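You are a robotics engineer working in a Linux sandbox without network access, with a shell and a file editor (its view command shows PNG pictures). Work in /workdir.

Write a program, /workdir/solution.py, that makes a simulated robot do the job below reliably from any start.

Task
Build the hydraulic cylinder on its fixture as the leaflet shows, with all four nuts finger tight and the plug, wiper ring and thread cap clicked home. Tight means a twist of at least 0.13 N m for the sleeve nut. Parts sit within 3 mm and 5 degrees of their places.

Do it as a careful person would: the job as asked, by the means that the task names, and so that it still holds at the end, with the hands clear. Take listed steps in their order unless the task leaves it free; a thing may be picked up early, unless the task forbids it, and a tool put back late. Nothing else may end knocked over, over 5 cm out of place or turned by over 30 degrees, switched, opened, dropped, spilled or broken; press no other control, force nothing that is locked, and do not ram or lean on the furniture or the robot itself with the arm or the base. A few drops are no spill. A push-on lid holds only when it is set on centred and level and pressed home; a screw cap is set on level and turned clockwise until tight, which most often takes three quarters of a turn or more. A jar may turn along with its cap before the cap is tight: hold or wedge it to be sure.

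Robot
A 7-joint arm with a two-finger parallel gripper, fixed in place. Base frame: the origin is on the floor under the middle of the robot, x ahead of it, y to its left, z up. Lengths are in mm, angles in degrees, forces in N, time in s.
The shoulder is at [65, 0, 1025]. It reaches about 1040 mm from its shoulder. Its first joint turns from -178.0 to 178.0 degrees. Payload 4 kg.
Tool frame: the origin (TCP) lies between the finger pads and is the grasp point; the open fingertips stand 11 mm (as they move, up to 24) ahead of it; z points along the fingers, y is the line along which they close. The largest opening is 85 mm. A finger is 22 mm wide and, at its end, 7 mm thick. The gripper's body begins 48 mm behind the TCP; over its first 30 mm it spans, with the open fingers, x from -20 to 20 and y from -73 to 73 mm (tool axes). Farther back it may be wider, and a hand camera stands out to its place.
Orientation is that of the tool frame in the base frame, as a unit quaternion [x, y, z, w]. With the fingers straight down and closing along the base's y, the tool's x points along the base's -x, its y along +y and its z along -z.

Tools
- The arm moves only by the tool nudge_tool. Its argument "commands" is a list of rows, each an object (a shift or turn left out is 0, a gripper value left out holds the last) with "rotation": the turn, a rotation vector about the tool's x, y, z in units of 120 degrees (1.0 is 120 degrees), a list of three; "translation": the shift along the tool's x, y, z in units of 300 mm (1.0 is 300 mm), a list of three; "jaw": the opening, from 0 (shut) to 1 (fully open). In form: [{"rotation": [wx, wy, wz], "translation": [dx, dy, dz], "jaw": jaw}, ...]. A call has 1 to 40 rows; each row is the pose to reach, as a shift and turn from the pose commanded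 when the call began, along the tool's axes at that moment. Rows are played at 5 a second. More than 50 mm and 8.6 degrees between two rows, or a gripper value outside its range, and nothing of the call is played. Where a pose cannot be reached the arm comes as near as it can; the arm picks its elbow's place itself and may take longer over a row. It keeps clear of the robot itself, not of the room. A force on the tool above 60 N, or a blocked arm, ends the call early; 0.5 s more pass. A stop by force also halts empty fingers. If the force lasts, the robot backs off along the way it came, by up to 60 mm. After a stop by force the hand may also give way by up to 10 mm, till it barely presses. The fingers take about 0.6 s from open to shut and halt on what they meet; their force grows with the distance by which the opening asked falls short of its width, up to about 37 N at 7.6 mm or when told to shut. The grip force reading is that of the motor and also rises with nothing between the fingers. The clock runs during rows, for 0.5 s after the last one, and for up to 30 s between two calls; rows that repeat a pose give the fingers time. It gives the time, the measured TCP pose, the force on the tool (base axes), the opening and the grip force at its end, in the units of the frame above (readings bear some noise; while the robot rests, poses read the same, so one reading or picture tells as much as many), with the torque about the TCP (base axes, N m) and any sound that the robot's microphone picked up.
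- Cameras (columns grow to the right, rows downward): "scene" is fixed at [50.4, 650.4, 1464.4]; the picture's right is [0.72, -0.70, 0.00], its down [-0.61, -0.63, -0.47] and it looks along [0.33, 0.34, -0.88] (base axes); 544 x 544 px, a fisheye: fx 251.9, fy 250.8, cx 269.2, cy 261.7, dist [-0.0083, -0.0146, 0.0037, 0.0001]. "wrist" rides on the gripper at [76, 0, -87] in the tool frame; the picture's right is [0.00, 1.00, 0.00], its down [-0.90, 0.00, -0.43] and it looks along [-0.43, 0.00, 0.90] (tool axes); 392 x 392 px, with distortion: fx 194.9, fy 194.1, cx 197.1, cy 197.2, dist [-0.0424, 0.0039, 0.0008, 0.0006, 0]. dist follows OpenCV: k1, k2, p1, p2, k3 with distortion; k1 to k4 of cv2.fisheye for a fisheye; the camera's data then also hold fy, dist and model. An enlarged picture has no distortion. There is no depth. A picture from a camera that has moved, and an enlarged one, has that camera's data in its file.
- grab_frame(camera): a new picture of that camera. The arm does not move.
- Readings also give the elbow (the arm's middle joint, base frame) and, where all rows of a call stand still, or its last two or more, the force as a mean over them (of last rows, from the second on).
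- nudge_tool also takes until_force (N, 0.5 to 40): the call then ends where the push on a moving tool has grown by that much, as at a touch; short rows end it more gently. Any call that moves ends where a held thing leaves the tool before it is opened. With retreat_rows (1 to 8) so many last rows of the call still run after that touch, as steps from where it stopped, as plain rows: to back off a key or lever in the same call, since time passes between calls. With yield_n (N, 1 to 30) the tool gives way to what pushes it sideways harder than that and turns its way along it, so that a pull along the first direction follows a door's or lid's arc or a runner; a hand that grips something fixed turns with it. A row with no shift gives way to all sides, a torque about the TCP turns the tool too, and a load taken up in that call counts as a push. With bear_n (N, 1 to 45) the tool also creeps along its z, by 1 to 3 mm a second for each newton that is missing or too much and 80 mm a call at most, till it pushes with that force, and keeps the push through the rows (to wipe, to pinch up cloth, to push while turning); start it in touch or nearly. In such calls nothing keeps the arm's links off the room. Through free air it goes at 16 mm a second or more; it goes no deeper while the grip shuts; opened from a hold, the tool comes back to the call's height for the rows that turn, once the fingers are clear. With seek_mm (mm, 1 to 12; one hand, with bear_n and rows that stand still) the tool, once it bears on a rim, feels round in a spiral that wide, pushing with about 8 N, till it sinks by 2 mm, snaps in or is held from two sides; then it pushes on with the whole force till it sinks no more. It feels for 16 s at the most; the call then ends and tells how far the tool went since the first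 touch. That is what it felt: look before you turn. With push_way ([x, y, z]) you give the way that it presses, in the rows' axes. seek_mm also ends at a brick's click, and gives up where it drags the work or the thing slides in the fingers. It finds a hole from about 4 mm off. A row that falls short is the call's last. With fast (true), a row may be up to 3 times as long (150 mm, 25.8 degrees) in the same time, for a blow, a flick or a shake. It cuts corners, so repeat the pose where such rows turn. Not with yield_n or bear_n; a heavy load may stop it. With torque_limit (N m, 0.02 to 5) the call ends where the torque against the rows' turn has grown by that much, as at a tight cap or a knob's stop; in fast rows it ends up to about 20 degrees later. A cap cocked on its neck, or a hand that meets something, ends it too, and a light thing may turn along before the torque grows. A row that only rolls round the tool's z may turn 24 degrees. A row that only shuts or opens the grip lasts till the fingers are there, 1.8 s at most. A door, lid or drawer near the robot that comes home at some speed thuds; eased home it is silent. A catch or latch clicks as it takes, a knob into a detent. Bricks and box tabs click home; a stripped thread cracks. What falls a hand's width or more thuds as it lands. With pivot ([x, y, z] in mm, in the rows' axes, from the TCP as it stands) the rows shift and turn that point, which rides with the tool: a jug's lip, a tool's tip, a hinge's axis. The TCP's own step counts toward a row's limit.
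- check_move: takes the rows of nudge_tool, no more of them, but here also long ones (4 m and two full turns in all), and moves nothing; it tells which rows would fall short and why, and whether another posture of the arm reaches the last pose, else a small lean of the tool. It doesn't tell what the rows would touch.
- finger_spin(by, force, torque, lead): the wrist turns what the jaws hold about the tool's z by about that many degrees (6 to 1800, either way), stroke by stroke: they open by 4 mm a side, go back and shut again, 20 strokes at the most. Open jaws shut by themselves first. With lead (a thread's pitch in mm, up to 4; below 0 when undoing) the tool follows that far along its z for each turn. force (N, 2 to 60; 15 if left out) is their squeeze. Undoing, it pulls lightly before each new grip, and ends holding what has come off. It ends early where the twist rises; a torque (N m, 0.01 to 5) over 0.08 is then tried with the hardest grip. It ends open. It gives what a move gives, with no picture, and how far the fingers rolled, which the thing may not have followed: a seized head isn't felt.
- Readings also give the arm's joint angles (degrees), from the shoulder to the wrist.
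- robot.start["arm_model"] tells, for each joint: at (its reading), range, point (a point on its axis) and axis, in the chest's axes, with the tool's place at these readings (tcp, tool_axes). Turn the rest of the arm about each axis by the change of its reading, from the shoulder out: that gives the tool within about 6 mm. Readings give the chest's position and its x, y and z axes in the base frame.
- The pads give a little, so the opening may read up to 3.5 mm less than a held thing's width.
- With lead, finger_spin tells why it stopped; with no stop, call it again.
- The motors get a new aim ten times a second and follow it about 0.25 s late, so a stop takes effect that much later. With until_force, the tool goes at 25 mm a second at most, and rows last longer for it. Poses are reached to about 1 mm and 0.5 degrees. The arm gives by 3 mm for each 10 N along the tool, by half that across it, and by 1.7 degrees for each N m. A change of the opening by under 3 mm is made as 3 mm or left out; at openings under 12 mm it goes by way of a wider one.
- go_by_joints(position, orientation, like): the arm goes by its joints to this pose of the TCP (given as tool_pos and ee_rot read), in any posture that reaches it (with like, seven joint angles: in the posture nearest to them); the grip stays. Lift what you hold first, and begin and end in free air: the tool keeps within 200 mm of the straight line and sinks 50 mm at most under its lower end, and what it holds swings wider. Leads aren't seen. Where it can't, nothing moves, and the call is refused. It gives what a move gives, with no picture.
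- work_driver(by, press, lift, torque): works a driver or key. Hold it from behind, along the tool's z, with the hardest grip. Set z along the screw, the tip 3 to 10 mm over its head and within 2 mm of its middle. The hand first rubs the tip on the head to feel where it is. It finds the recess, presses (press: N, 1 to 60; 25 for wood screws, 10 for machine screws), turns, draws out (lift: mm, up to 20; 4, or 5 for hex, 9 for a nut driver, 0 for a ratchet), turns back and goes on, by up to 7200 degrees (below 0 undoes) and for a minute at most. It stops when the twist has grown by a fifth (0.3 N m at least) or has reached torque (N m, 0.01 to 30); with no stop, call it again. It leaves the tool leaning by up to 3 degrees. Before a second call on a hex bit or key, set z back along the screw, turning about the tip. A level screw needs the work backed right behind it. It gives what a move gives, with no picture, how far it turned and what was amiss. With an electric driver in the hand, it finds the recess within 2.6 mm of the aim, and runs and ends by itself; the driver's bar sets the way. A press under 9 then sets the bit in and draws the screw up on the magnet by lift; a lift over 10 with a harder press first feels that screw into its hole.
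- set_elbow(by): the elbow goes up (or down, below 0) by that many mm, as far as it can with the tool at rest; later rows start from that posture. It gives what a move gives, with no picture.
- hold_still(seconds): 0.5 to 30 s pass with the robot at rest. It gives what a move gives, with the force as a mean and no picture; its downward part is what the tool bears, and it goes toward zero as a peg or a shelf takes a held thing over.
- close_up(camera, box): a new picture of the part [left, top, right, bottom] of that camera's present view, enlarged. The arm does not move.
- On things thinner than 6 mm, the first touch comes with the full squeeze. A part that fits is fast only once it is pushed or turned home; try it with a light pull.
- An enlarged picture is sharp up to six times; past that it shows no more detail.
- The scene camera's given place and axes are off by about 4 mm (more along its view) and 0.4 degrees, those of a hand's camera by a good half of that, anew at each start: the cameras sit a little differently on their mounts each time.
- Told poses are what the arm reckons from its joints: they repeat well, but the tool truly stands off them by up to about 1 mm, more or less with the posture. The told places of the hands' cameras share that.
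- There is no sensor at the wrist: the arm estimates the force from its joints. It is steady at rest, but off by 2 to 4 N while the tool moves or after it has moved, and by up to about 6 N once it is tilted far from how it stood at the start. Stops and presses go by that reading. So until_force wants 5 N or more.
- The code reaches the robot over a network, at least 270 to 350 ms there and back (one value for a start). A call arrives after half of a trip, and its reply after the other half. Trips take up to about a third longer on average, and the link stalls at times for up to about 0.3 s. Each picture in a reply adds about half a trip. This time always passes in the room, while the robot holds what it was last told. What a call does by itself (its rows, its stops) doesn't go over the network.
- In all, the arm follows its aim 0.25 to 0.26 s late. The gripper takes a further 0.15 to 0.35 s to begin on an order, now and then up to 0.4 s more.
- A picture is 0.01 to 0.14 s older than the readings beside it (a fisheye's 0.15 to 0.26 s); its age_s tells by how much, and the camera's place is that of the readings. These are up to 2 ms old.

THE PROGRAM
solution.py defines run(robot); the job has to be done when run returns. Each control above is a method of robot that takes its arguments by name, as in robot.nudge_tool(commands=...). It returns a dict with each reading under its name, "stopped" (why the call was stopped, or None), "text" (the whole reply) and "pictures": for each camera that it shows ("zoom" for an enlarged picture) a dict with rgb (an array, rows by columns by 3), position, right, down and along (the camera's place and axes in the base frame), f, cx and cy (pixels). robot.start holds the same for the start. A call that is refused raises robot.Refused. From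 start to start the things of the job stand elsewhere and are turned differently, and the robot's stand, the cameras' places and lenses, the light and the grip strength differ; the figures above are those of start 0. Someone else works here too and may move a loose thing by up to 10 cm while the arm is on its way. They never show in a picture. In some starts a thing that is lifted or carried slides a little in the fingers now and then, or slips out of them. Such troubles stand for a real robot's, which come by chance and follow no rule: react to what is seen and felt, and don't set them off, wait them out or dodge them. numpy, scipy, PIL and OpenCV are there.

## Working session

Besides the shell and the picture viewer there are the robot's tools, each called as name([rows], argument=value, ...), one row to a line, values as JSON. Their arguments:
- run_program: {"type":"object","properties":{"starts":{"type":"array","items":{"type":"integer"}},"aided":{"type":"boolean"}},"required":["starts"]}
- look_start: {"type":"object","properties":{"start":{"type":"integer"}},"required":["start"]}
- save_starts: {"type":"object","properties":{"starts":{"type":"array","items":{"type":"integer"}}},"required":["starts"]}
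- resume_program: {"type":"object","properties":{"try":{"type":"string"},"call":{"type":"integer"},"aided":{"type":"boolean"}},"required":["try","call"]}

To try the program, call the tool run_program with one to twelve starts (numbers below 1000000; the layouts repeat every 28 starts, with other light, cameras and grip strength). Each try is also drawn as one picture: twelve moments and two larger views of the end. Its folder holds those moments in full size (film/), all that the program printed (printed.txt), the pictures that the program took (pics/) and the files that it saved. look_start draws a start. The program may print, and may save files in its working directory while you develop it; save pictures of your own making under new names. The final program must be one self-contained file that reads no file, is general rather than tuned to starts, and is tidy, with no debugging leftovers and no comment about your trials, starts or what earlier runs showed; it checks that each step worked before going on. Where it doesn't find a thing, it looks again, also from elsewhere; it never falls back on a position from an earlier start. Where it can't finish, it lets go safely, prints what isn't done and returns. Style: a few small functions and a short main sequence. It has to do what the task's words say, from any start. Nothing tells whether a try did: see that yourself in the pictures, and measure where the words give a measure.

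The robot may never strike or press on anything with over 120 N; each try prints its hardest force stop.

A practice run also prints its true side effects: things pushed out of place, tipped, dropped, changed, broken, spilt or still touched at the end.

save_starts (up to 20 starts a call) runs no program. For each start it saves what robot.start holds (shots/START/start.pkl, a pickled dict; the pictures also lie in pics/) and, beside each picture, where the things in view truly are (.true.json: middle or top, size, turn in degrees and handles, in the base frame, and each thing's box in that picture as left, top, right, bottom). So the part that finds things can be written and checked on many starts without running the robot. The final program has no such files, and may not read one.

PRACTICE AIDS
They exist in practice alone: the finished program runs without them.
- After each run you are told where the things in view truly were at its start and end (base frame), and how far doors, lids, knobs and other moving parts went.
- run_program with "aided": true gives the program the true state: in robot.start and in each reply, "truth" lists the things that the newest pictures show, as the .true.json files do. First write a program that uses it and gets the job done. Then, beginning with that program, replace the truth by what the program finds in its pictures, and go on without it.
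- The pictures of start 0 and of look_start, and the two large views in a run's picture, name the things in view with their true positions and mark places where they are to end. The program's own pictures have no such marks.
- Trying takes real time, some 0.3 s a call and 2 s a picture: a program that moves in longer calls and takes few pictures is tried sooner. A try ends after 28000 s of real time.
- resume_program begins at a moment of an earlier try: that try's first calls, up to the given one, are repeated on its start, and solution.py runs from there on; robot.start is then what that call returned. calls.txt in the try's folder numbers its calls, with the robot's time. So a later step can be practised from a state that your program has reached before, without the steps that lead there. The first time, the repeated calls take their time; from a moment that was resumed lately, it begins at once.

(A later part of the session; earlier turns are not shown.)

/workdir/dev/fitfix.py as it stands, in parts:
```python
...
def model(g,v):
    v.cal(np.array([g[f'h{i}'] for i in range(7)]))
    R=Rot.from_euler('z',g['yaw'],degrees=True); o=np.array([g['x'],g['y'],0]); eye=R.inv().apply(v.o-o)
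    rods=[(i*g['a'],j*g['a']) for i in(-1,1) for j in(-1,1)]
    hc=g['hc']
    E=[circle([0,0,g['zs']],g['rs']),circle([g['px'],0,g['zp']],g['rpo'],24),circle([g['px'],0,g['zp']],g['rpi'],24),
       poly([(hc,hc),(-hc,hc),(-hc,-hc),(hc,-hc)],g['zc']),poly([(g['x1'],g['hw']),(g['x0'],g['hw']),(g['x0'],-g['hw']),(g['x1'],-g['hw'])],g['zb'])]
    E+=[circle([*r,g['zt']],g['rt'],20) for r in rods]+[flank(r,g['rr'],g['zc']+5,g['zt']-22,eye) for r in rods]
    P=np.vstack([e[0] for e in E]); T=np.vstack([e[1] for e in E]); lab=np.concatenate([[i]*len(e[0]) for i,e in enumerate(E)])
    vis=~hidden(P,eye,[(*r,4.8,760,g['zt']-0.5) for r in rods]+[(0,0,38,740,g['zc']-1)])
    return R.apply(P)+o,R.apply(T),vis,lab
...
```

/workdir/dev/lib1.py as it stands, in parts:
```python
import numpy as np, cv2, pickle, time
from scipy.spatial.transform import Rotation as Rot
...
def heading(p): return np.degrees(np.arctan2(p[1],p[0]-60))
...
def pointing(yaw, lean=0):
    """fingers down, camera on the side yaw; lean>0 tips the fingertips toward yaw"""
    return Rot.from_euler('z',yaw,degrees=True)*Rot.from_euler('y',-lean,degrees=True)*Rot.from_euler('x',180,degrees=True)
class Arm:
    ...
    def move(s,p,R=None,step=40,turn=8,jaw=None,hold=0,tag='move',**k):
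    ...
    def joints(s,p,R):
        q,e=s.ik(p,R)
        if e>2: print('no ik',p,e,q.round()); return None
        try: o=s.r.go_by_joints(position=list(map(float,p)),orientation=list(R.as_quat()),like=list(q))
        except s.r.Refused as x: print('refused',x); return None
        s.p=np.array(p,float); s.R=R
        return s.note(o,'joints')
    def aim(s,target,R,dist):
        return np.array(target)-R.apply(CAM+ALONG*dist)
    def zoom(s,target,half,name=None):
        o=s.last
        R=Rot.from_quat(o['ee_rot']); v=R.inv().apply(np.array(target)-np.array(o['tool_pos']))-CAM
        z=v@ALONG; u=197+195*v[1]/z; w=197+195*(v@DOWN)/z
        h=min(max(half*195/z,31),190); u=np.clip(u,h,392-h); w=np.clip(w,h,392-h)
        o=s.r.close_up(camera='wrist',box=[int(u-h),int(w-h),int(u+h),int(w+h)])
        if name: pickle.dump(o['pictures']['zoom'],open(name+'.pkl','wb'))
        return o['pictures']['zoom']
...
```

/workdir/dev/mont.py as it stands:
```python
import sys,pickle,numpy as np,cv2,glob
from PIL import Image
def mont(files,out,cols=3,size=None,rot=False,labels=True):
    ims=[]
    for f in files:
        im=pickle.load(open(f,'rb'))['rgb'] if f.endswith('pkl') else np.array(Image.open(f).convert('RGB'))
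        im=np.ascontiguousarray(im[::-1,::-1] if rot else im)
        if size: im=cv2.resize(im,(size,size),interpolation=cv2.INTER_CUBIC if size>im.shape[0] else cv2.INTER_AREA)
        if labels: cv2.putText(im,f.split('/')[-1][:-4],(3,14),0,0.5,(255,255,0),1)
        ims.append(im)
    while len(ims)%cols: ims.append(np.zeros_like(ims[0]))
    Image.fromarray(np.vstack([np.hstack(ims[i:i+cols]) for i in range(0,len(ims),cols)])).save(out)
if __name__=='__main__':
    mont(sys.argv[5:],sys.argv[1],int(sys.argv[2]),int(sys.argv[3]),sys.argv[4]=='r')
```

View /workdir/v/a.png

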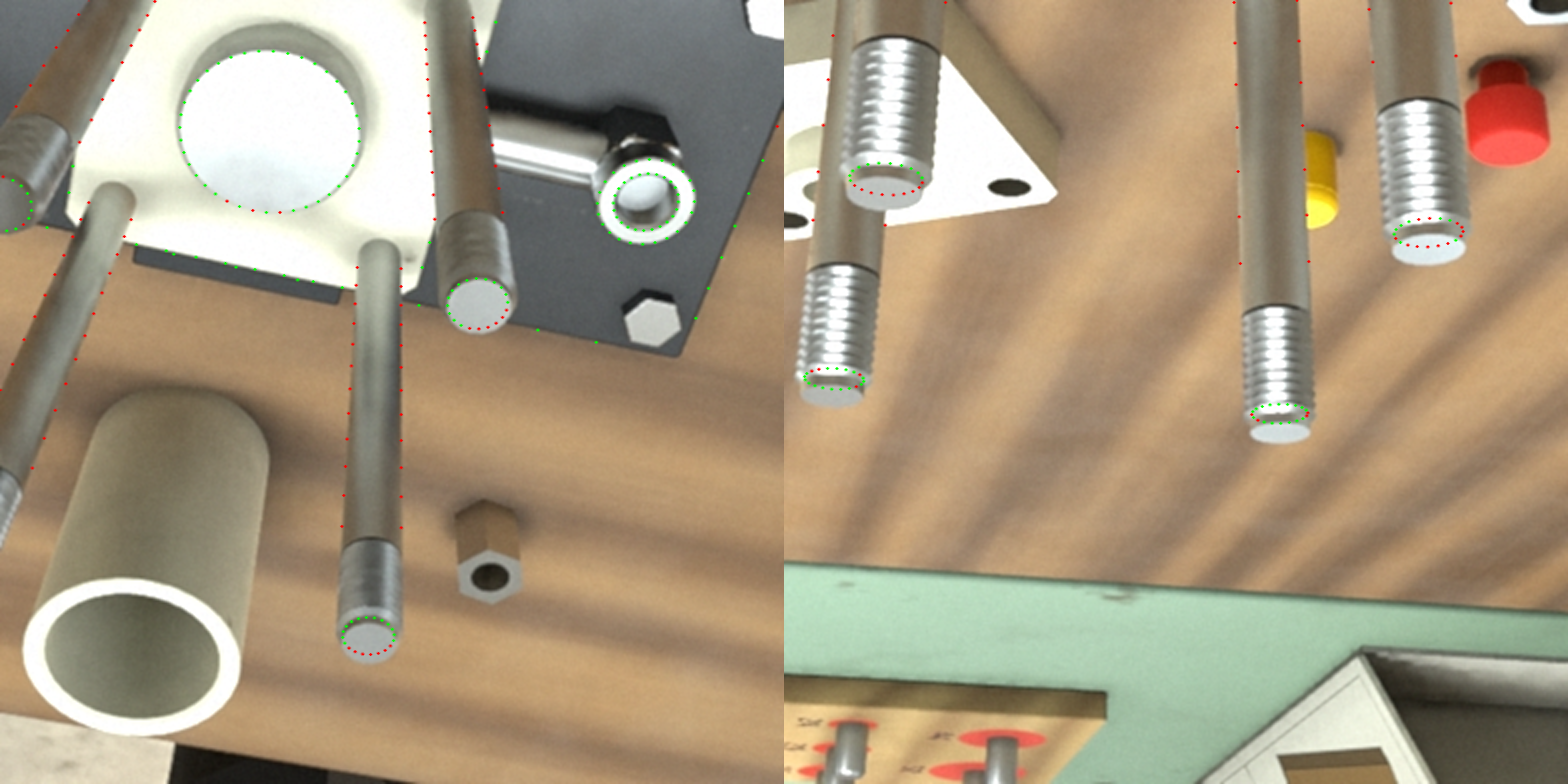

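```bash
cd /workdir; sed -i 's/zt=878/zt=881/; s/(\*r,4.8,760/(*r,4.3,760/' dev/fitfix.py; python3 dev/fitfix.py "dict(a=30)" | tail -4;
```

```text
2 0.3 5511
{'x': 318.15, 'y': 474.38, 'yaw': -45.07, 'zs': 783.7, 'rs': 18.27, 'px': 81.92, 'zp': 776.54, 'rpo': 10.46, 'rpi': 7.02, 'a': 30.0, 'zt': 881.07, 'rt': 4.03, 'rr': 4.8, 'zc': 771.7, 'hc': 39.98, 'x0': -70.16, 'x1': 114.87, 'hw': 54.97, 'zb': 748.41, 'h0': -0.08, 'h1': 2.07, 'h2': -6.36, 'h3': -0.33, 'h4': -0.08, 'h5': -0.01, 'h6': 0.25}
{'x': 0.01, 'y': 0.02, 'yaw': 0.03, 'zs': 0.09, 'rs': 0.03, 'px': 0.05, 'zp': 0.09, 'rpo': 0.03, 'rpi': 0.04, 'a': 0.0, 'zt': 0.06, 'rt': 0.01, 'rr': 0.01, 'zc': 0.1, 'hc': 0.04, 'x0': 0.1, 'x1': 0.1, 'hw': 0.06, 'zb': 0.16, 'h0': 0.05, 'h1': 0.06, 'h2': 0.21, 'h3': 0.01, 'h4': 0.01, 'h5': 0.02, 'h6': 0.11}
[0.31, 0.23, 0.25, 0.26, 0.42, 0.27, 0.56, 0.25, 0.42, 0.25, 0.29, 0.31, 0.23, 0.3, 0.36, 0.32, 0.33, 1.15, 0.24, 0.45, 0.25, 0.25]
```

```bash
cd /workdir; cat > dev/e5.py <<'E'
def polar(h,r,z): return np.array([60+r*np.cos(np.radians(h)),r*np.sin(np.radians(h)),z])
def run(robot):
    a=Arm(robot)
    m=np.mean([t['centre'] for t in robot.start['truth']],axis=0); h0=heading(m)
    h=heading(a.p)
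    out=[]
    a.joints(polar(h,330,1200),pointing(h,30))
    out.append(robot.close_up(camera='wrist',box=[0,0,392,392]))
    for d in sorted((-30,0,30),key=lambda d:abs(h0+d-h)):
        a.move(polar(h0+d,400,1250),pointing(h0+d,28),hold=1)
        out.append(robot.close_up(camera='wrist',box=[0,0,392,392]))
        if d==0:
            out.append(robot.close_up(camera='wrist',box=[96,10,296,210]))
    pickle.dump([(o['pictures']['zoom'],o['truth']) for o in out],open('over.pk','wb'))
E
cat dev/lib1.py dev/e5.py > solution.py
```

```text
(no output)
```

run_program(starts=[0,1,8,14], aided=true)

```text
start 0: the program ran to its end; ended at 14 s after 9 calls; force stops 0; side effects: none; picture: runs/008_start0/film.png
truly, at the start (base frame, mm): barrel seal middle [330.0, 515.0, 754.0], turned -65.0 degrees; cylinder barrel middle [332.0, 683.0, 775.0], turned 36.0 degrees; piston rod middle [197.0, 617.0, 808.0], turned 124.0 degrees; stop tube middle [255.0, 545.0, 751.0], turned 169.0 degrees; gland bush middle [372.0, 759.0, 749.0], turned 56.0 degrees; head cap middle [598.0, 245.0, 754.0], turned -108.0 degrees; sleeve nut middle [448.0, 356.0, 750.0], turned 174.0 degrees; sleeve nut middle [507.0, 283.0, 750.0], turned 103.0 degrees; sleeve nut middle [718.0, 238.0, 750.0], turned -11.0 degrees; sleeve nut middle [346.0, 320.0, 750.0], turned 151.0 degrees; wiper ring middle [415.0, 508.0, 745.0], turned -113.0 degrees; port plug middle [736.0, 301.0, 750.0], turned 11.0 degrees; thread cap middle [461.0, 203.0, 749.0], turned 43.0 degrees; seal rest middle [330.0, 515.0, 746.0], turned -65.0 degrees
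truly, at the end (base frame, mm): barrel seal middle [330.0, 515.0, 754.0], turned -65.0 degrees; cylinder barrel middle [332.0, 683.0, 775.0], turned 36.0 degrees; piston rod middle [197.0, 617.0, 808.0], turned 124.0 degrees; stop tube middle [255.0, 545.0, 751.0], turned 169.0 degrees; gland bush middle [372.0, 759.0, 749.0], turned 56.0 degrees; head cap middle [598.0, 245.0, 754.0], turned -108.0 degrees; sleeve nut middle [448.0, 356.0, 750.0], turned 174.0 degrees; sleeve nut middle [507.0, 283.0, 750.0], turned 103.0 degrees; sleeve nut middle [718.0, 238.0, 750.0], turned -11.0 degrees; sleeve nut middle [346.0, 320.0, 750.0], turned 151.0 degrees; wiper ring middle [415.0, 508.0, 745.0], turned -113.0 degrees; port plug middle [736.0, 301.0, 750.0], turned 11.0 degrees; thread cap middle [461.0, 203.0, 749.0], turned 43.0 degrees
refused it found no way there; nothing moved
move t 7.2 pos [133.1, 393.2, 1250.6] err [ 0.  -0.1  0.6] [-0.1 -0.  -0.1] F [-0.2, -1.2, -0.1] T [0.15, 0.26, -0.19] gap 85.1 gf 0.3 stop None j [-27, 12, -122, 80, 17, 78, -13] 
move t 9.9 pos [320.2, 303.6, 1250.4] err [ 0.3 -0.4  0.4] [-0.3 -0.  -0.1] F [-1.2, -0.4, -2.2] T [0.08, -0.09, -0.03] gap 85.1 gf 0.1 stop None j [-41, 18, -118, 80, 28, 82, -23] 
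move t 13.0 pos [436.4, 132.4, 1250.8] err [-0.7 -0.9  0.8] [-0.1 -0.2 -0.2] F [0.6, -2.0, -0.3] T [0.09, 0.2, 0.23] gap 85.1 gf 0.0 stop None j [-61, 24, -120, 80, 38, 87, -31]

start 1: the program ran to its end; ended at 20 s after 9 calls; force stops 0; side effects: none; picture: runs/008_start1/film.png
truly, at the start (base frame, mm): barrel seal middle [302.0, 387.0, 754.0], turned -64.0 degrees; cylinder barrel middle [298.0, 620.0, 775.0], turned 49.0 degrees; piston rod middle [180.0, 656.0, 808.0], turned 162.0 degrees; stop tube middle [411.0, 261.0, 751.0], turned -26.0 degrees; gland bush middle [485.0, 592.0, 749.0], turned 24.0 degrees; head cap middle [617.0, 527.0, 754.0], turned 13.0 degrees; sleeve nut middle [700.0, 251.0, 750.0], turned -61.0 degrees; sleeve nut middle [807.0, 266.0, 750.0], turned -80.0 degrees; sleeve nut middle [582.0, 187.0, 750.0], turned -148.0 degrees; wiper ring middle [755.0, 376.0, 745.0], turned -150.0 degrees; port plug middle [608.0, 328.0, 750.0], turned -85.0 degrees; thread cap middle [609.0, 238.0, 749.0], turned 151.0 degrees
truly, at the end (base frame, mm): barrel seal middle [302.0, 387.0, 754.0], turned -64.0 degrees; cylinder barrel middle [298.0, 620.0, 775.0], turned 49.0 degrees; piston rod middle [180.0, 656.0, 808.0], turned 162.0 degrees; stop tube middle [411.0, 261.0, 751.0], turned -26.0 degrees; gland bush middle [485.0, 592.0, 749.0], turned 24.0 degrees; head cap middle [617.0, 527.0, 754.0], turned 13.0 degrees; sleeve nut middle [700.0, 251.0, 750.0], turned -61.0 degrees; sleeve nut middle [807.0, 266.0, 750.0], turned -80.0 degrees; sleeve nut middle [422.0, 520.0, 750.0], turned -94.0 degrees; sleeve nut middle [582.0, 187.0, 750.0], turned -148.0 degrees; wiper ring middle [755.0,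 376.0, 745.0], turned -150.0 degrees; port plug middle [608.0, 328.0, 750.0], turned -85.0 degrees; thread cap middle [609.0, 238.0, 749.0], turned 151.0 degrees
joints t 8.0 pos [389.8, -21.7, 1200.0] err [0.5 0.2 0. ] [-0.3  0.1  0.2] F [-0.3, -0.9, 1.6] T [0.0, 0.17, -0.08] gap 85.1 gf 0.0 stop None j [-3, -19, 0, 100, 0, 68, 0] 
move t 10.7 pos [454.4, 68.1, 1249.9] err [ 0.2  0.2 -0.1] [-0.2  0.2  0. ] F [-1.8, 0.1, -0.6] T [-0.05, -0.17, -0.12] gap 85.1 gf 0.0 stop None j [2, -6, -6, 81, -1, 77, 1] 
move t 13.5 pos [367.2, 256.2, 1250.7] err [-0.2  0.3  0.7] [-0.1 -0.1 -0.2] F [2.2, 0.8, 1.3] T [-0.15, 0.5, 0.09] gap 85.1 gf 0.0 stop None j [15, -7, -20, 81, -4, 77, 4] 
move t 18.8 pos [197.8, 375.6, 1250.1] err [-0.5  0.3  0.1] [-0.3 -0.1 -0.2] F [-2.0, -1.5, 0.0] T [0.2, -0.11, 0.06] gap 85.1 gf 0.2 stop None j [81, -7, 9, 82, 2, 77, -2]

start 8: the program ran to its end; ended at 16 s after 9 calls; force stops 0; side effects: none; picture: runs/008_start8/film.png
truly, at the start (base frame, mm): barrel seal middle [408.0, 389.0, 754.0], turned -63.0 degrees; cylinder barrel middle [637.0, 90.0, 775.0], turned 171.0 degrees; piston rod middle [491.0, 581.0, 808.0], turned -91.0 degrees; stop tube middle [688.0, 280.0, 751.0], turned 136.0 degrees; gland bush middle [698.0, 412.0, 749.0], turned -112.0 degrees; head cap middle [736.0, -13.0, 754.0], turned -121.0 degrees; sleeve nut middle [420.0, 282.0, 750.0], turned -112.0 degrees; sleeve nut middle [637.0, 253.0, 750.0], turned 100.0 degrees; sleeve nut middle [609.0, -77.0, 750.0], turned -1.0 degrees; sleeve nut middle [466.0, -2.0, 750.0], turned -32.0 degrees; wiper ring middle [457.0, 132.0, 745.0], turned 64.0 degrees; port plug middle [573.0, 138.0, 751.0], turned 8.0 degrees; thread cap middle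 [428.0, 79.0, 749.0], turned 71.0 degrees
truly, at the end (base frame, mm): barrel seal middle [408.0, 389.0, 754.0], turned -63.0 degrees; cylinder barrel middle [637.0, 90.0, 775.0], turned 171.0 degrees; piston rod middle [491.0, 581.0, 808.0], turned -91.0 degrees; stop tube middle [688.0, 280.0, 751.0], turned 136.0 degrees; gland bush middle [698.0, 412.0, 749.0], turned -112.0 degrees; head cap middle [736.0, -13.0, 754.0], turned -121.0 degrees; sleeve nut middle [420.0, 282.0, 750.0], turned -112.0 degrees; sleeve nut middle [637.0, 253.0, 750.0], turned 100.0 degrees; sleeve nut middle [609.0, -77.0, 750.0], turned -1.0 degrees; sleeve nut middle [466.0, -2.0, 750.0], turned -32.0 degrees; wiper ring middle [457.0, 132.0, 745.0], turned 64.0 degrees; port plug middle [573.0, 138.0, 751.0], turned 8.0 degrees; thread cap middle [428.0, 79.0, 749.0], turned 71.0 degrees
joints t 7.6 pos [381.7, -71.4, 1199.9] err [-0.4  0.4 -0.1] [ 0.3 -0.2  0.2] F [0.4, 2.8, 1.9] T [-0.29, 0.07, -0.09] gap 85.1 gf 0.1 stop None j [-12, -19, 1, 101, 0, 68, 0] 
move t 9.6 pos [455.9, -59.2, 1249.5] err [ 0.3  0.1 -0.5] [ 0.1  0.3 -0.2] F [1.3, 2.6, 1.8] T [-0.39, 0.24, -0.03] gap 85.1 gf 0.0 stop None j [-10, -6, -1, 82, 0, 77, 0] 
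move t 12.4 pos [431.9, 146.6, 1250.1] err [-0.3  0.2  0.1] [0.2 0.1 0.2] F [0.0, 1.9, 2.9] T [-0.39, 0.12, 0.0] gap 85.1 gf 0.0 stop None j [3, -7, -15, 81, -4, 77, 4] 
move t 15.5 pos [308.9, 313.0, 1250.2] err [-0.3  0.1  0.2] [ 0.2 -0.  -0.3] F [0.6, 2.6, 1.1] T [-0.43, 0.13, 0.08] gap 85.1 gf 0.1 stop None j [15, -7, -29, 81, -7, 77, 6]

start 14: the program ran to its end; ended at 16 s after 9 calls; force stops 0; side effects: none; picture: runs/008_start14/film.png
truly, at the start (base frame, mm): barrel seal middle [301.0, 446.0, 754.0], turned -38.0 degrees; cylinder barrel middle [162.0, 702.0, 775.0], turned -17.0 degrees; piston rod middle [341.0, 697.0, 808.0], turned 10.0 degrees; stop tube middle [266.0, 846.0, 751.0], turned 167.0 degrees; gland bush middle [456.0, 695.0, 749.0], turned 31.0 degrees; head cap middle [709.0, 163.0, 754.0], turned 105.0 degrees; sleeve nut middle [540.0, 159.0, 750.0], turned -135.0 degrees; sleeve nut middle [611.0, 265.0, 750.0], turned -144.0 degrees; sleeve nut middle [568.0, 392.0, 750.0], turned 63.0 degrees; sleeve nut middle [472.0, 276.0, 750.0], turned 29.0 degrees; wiper ring middle [512.0, 534.0, 745.0], turned -4.0 degrees; port plug middle [678.0, 380.0, 750.0], turned 53.0 degrees; thread cap middle [383.0, 386.0, 749.0], turned 71.0 degrees; seal rest middle [301.0, 446.0, 746.0], turned -38.0 degrees
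truly, at the end (base frame, mm): barrel seal middle [301.0, 446.0, 754.0], turned -38.0 degrees; cylinder barrel middle [162.0, 702.0, 775.0], turned -17.0 degrees; piston rod middle [341.0, 697.0, 808.0], turned 10.0 degrees; gland bush middle [456.0, 695.0, 749.0], turned 31.0 degrees; head cap middle [709.0, 163.0, 754.0], turned 105.0 degrees; sleeve nut middle [611.0, 265.0, 750.0], turned -144.0 degrees; sleeve nut middle [568.0, 392.0, 750.0], turned 63.0 degrees; sleeve nut middle [472.0, 276.0, 750.0], turned 29.0 degrees; wiper ring middle [512.0, 534.0, 745.0], turned -4.0 degrees; port plug middle [678.0, 380.0, 750.0], turned 53.0 degrees; thread cap middle [383.0, 386.0, 749.0], turned 71.0 degrees
joints t 6.0 pos [128.7, 322.8, 1200.3] err [0.1 0.  0.3] [ 0.2 -0.   0.1] F [3.6, 1.0, -1.6] T [0.1, 0.46, 0.09] gap 85.2 gf 0.1 stop None j [76, -19, -1, 101, -1, 68, 1] 
move t 9.7 pos [132.8, 393.0, 1250.6] err [-0.3 -0.3  0.6] [-0.1  0.  -0. ] F [1.3, 2.8, -1.2] T [-0.37, -0.03, -0.05] gap 85.2 gf 0.1 stop None j [126, -10, 36, 83, 10, 78, -9] 
move t 12.4 pos [320.3, 303.4, 1250.3] err [ 0.4 -0.6  0.3] [0.2 0.  0.1] F [2.2, 2.2, -1.2] T [-0.35, 0.14, -0.05] gap 85.2 gf 0.0 stop None j [115, -14, 47, 83, 18, 79, -16] 
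move t 15.5 pos [437.3, 132.9, 1250.3] err [ 0.2 -0.5  0.3] [-0.2  0.1  0.3] F [2.6, 0.1, -1.4] T [-0.02, 0.29, -0.02] gap 85.2 gf 0.1 stop None j [102, -20, 53, 83, 28, 83, -24]
```

```bash
cd /workdir; python3 - <<'E'
import pickle,glob,numpy as np,cv2
from PIL import Image
rows=[]
for f in sorted(glob.glob('runs/*/over.pk')):
    d=pickle.load(open(f,'rb')); rows.append(np.hstack([cv2.resize(p['rgb'],(320,320),interpolation=cv2.INTER_AREA) for p,t in d]))
    print(f,[t for p,T in d for t in T if 'leaf' in t['name']][:1],{t['name'] for p,T in d for t in T if 'leaf' not in t['name']}-{'barrel seal','cylinder barrel','piston rod','stop tube','gland bush','head cap','sleeve nut','wiper ring','port plug','thread cap','seal rest'},d[0][0]['f'],d[0][0]['cx'],d[0][0]['cy'])
Image.fromarray(np.vstack(rows)).save('v/a.png')
E
```

```text
runs/008_start0/over.pk [] set() 178.3 197.7 198.0
runs/008_start1/over.pk [] set() 178.3 197.7 198.0
runs/008_start14/over.pk [] set() 178.3 197.7 198.0
runs/008_start8/over.pk [] set() 178.3 197.7 198.0
```

View /workdir/v/a.png

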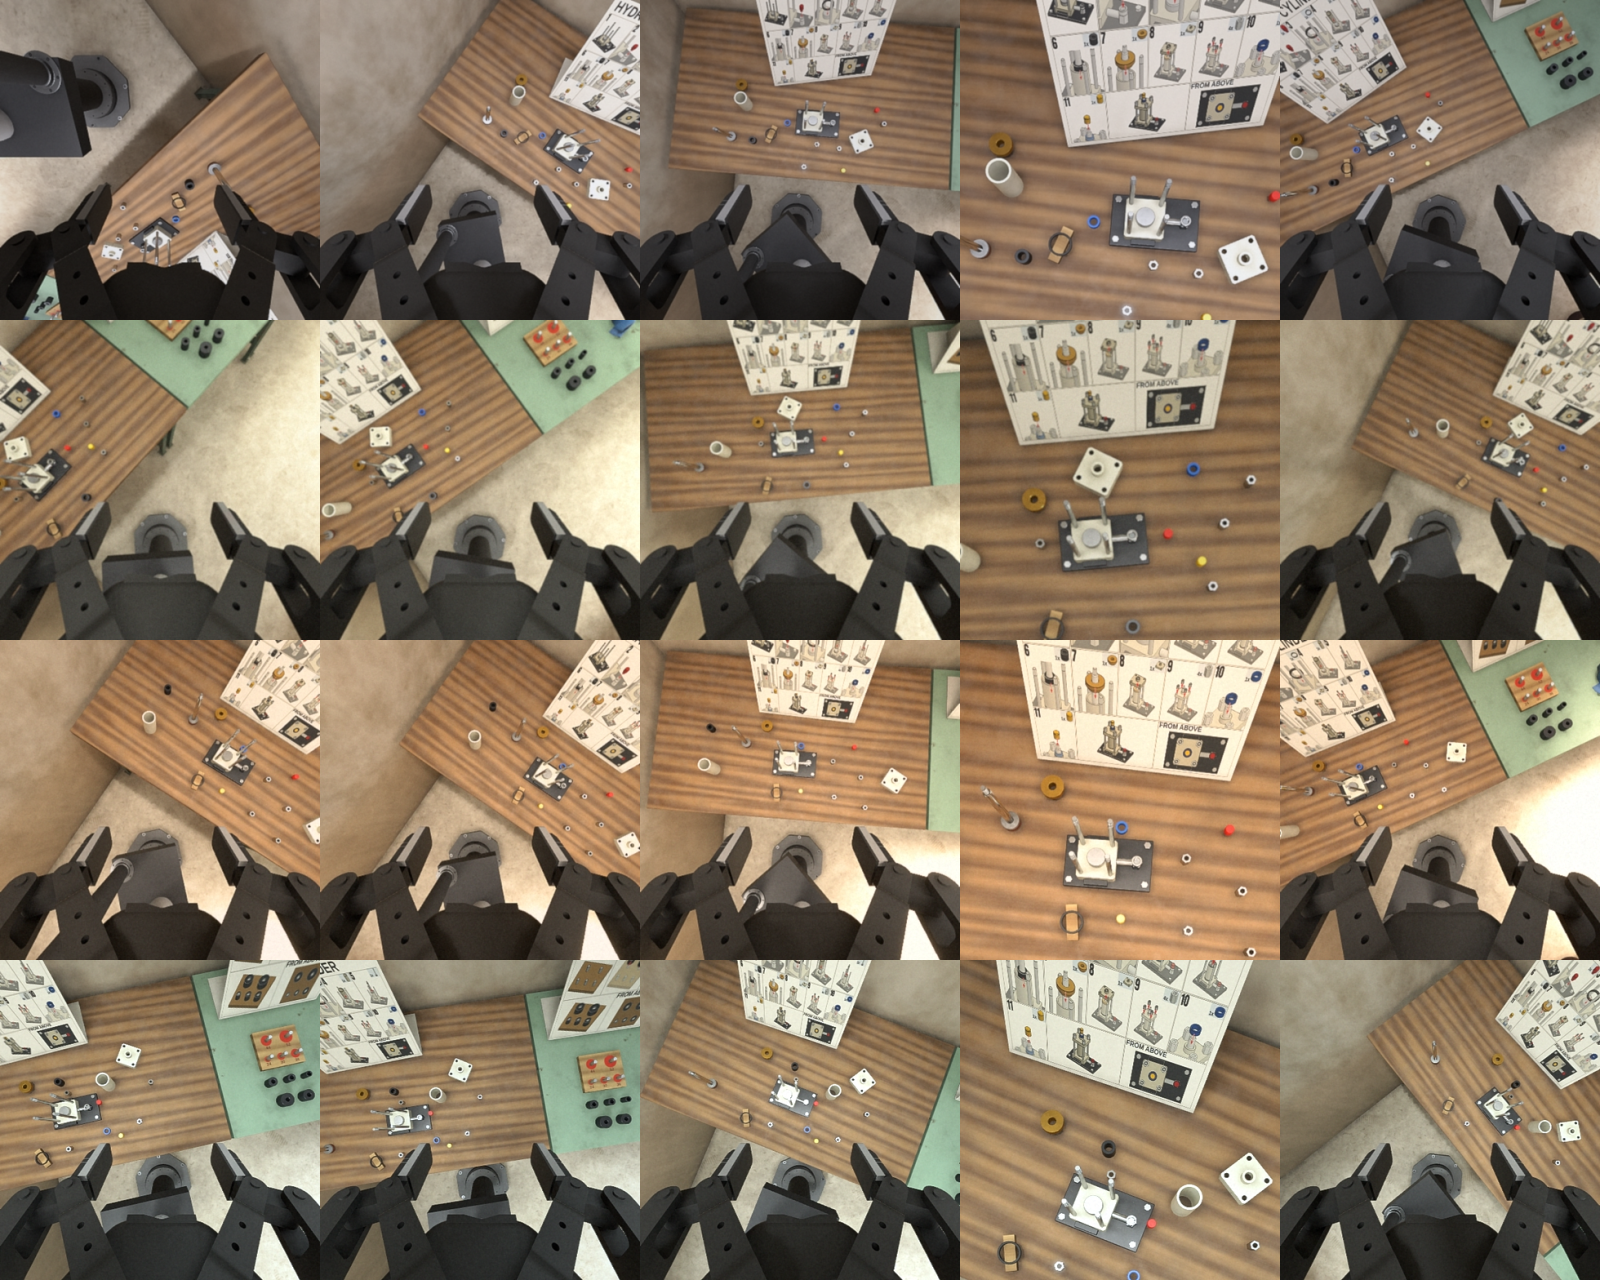

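```bash
cd /workdir; python3 - <<'E'
s=open('dev/lib1.py').read()
s=s.replace("import numpy as np, cv2, pickle, time","import numpy as np, cv2, pickle, time, builtins\ndef print(*a): builtins.print(*a,file=open('log.txt','a'))")
open('dev/lib1.py','w').write(s)
E
cat > dev/e6.py <<'E'
def run(robot):
    a=Arm(robot)
    T={}
    for t in robot.start['truth']:
        T.setdefault(t['name'],t)
    T['sleeve nut']['centre']=[455,185,750]
    a.joints([350,350,1050],pointing(200))
    for n,t in T.items():
        c=np.array(t['centre']); yaw=heading(c)
        if n=='seal rest': continue
        for tag,dy,lean,d in (('low',165,-40,330),('mid',165,-10,200)):
            R=pointing(yaw+dy,lean); p=a.aim(c,R,d)
            zmin=900 if n not in('piston rod',) else 900
            if tag=='low': zmin=895; 
            if p[2]<zmin: p=a.aim(c,R,d+(zmin-p[2])/np.cos(np.radians(lean-25.4)))
            if np.hypot(p[0]-60,p[1])<230: 
                R=pointing(yaw+100,lean); p=a.aim(c,R,380)
            if a.joints(p+[0,0,60],R):
                a.move(p,hold=1); a.zoom(c,max(t['size'])*0.65,n.replace(' ','_')+'_'+tag); a.move(p+[0,0,60])
E
cat dev/lib1.py dev/e6.py > solution.py
```

```text
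(no output)
```

run_program(starts=[2], aided=true)

```text
start 2: the program ran to its end; ended at 144 s after 66 calls; force stops 0; side effects: none; picture: runs/009_start2/film.png
truly, at the start (base frame, mm): barrel seal middle [224.0, 595.0, 754.0], turned -41.0 degrees; cylinder barrel middle [227.0, 389.0, 775.0], turned -119.0 degrees; piston rod middle [46.0, 696.0, 808.0], turned -25.0 degrees; stop tube middle [378.0, 582.0, 751.0], turned 92.0 degrees; gland bush middle [297.0, 646.0, 749.0], turned -123.0 degrees; head cap middle [448.0, 312.0, 754.0], turned -104.0 degrees; sleeve nut middle [442.0, 574.0, 750.0], turned 48.0 degrees; sleeve nut middle [455.0, 185.0, 750.0], turned 172.0 degrees; sleeve nut middle [287.0, 324.0, 750.0], turned 94.0 degrees; sleeve nut middle [467.0, 483.0, 750.0], turned -29.0 degrees; wiper ring middle [518.0, 193.0, 745.0], turned 52.0 degrees; port plug middle [520.0, 449.0, 750.0], turned -17.0 degrees; thread cap middle [529.0, 390.0, 749.0], turned -17.0 degrees; seal rest middle [224.0, 595.0, 746.0], turned -41.0 degrees
truly, at the end (base frame, mm): barrel seal middle [224.0, 595.0, 754.0], turned -41.0 degrees; cylinder barrel middle [227.0, 389.0, 775.0], turned -119.0 degrees; piston rod middle [46.0, 696.0, 808.0], turned -25.0 degrees; stop tube middle [378.0, 582.0, 751.0], turned 92.0 degrees; gland bush middle [297.0, 646.0, 749.0], turned -123.0 degrees; head cap middle [448.0, 312.0, 754.0], turned -104.0 degrees; sleeve nut middle [442.0, 574.0, 750.0], turned 48.0 degrees; sleeve nut middle [455.0, 185.0, 750.0], turned 172.0 degrees; sleeve nut middle [287.0, 324.0, 750.0], turned 94.0 degrees; sleeve nut middle [467.0, 483.0, 750.0], turned -29.0 degrees; wiper ring middle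 [518.0, 193.0, 745.0], turned 52.0 degrees; port plug middle [520.0, 449.0, 750.0], turned -17.0 degrees; thread cap middle [529.0, 390.0, 749.0], turned -17.0 degrees; cylinder leaflet middle [513.0, 688.0, 873.0], turned -43.0 degrees; seal rest middle [224.0, 595.0, 746.0], turned -41.0 degrees
```

```bash
cd /workdir; R=$(ls -d runs/*start2 | tail -1); python3 dev/mont.py v/a.png 5 392 r $R/*.pkl; grep -c joints $R/log.txt; grep -E "no ik|refused" $R/log.txt
```

```text
17
no ik [110.83445116 241.56074479 954.99834477] 39.32288453687903 [ 41. -27. -54. 142.  11.  30. 127.]
refused it found no way there; nothing moved
no ik [234.26931382 217.71755343 954.95085764] 26.05268870805233 [  6. -20. -63. 142.  26.  25. 110.]
no ik [267.10079504 158.40607827 954.93050602] 29.528480540870305 [ -3. -22. -61. 142.  24.  29. 108.]
```

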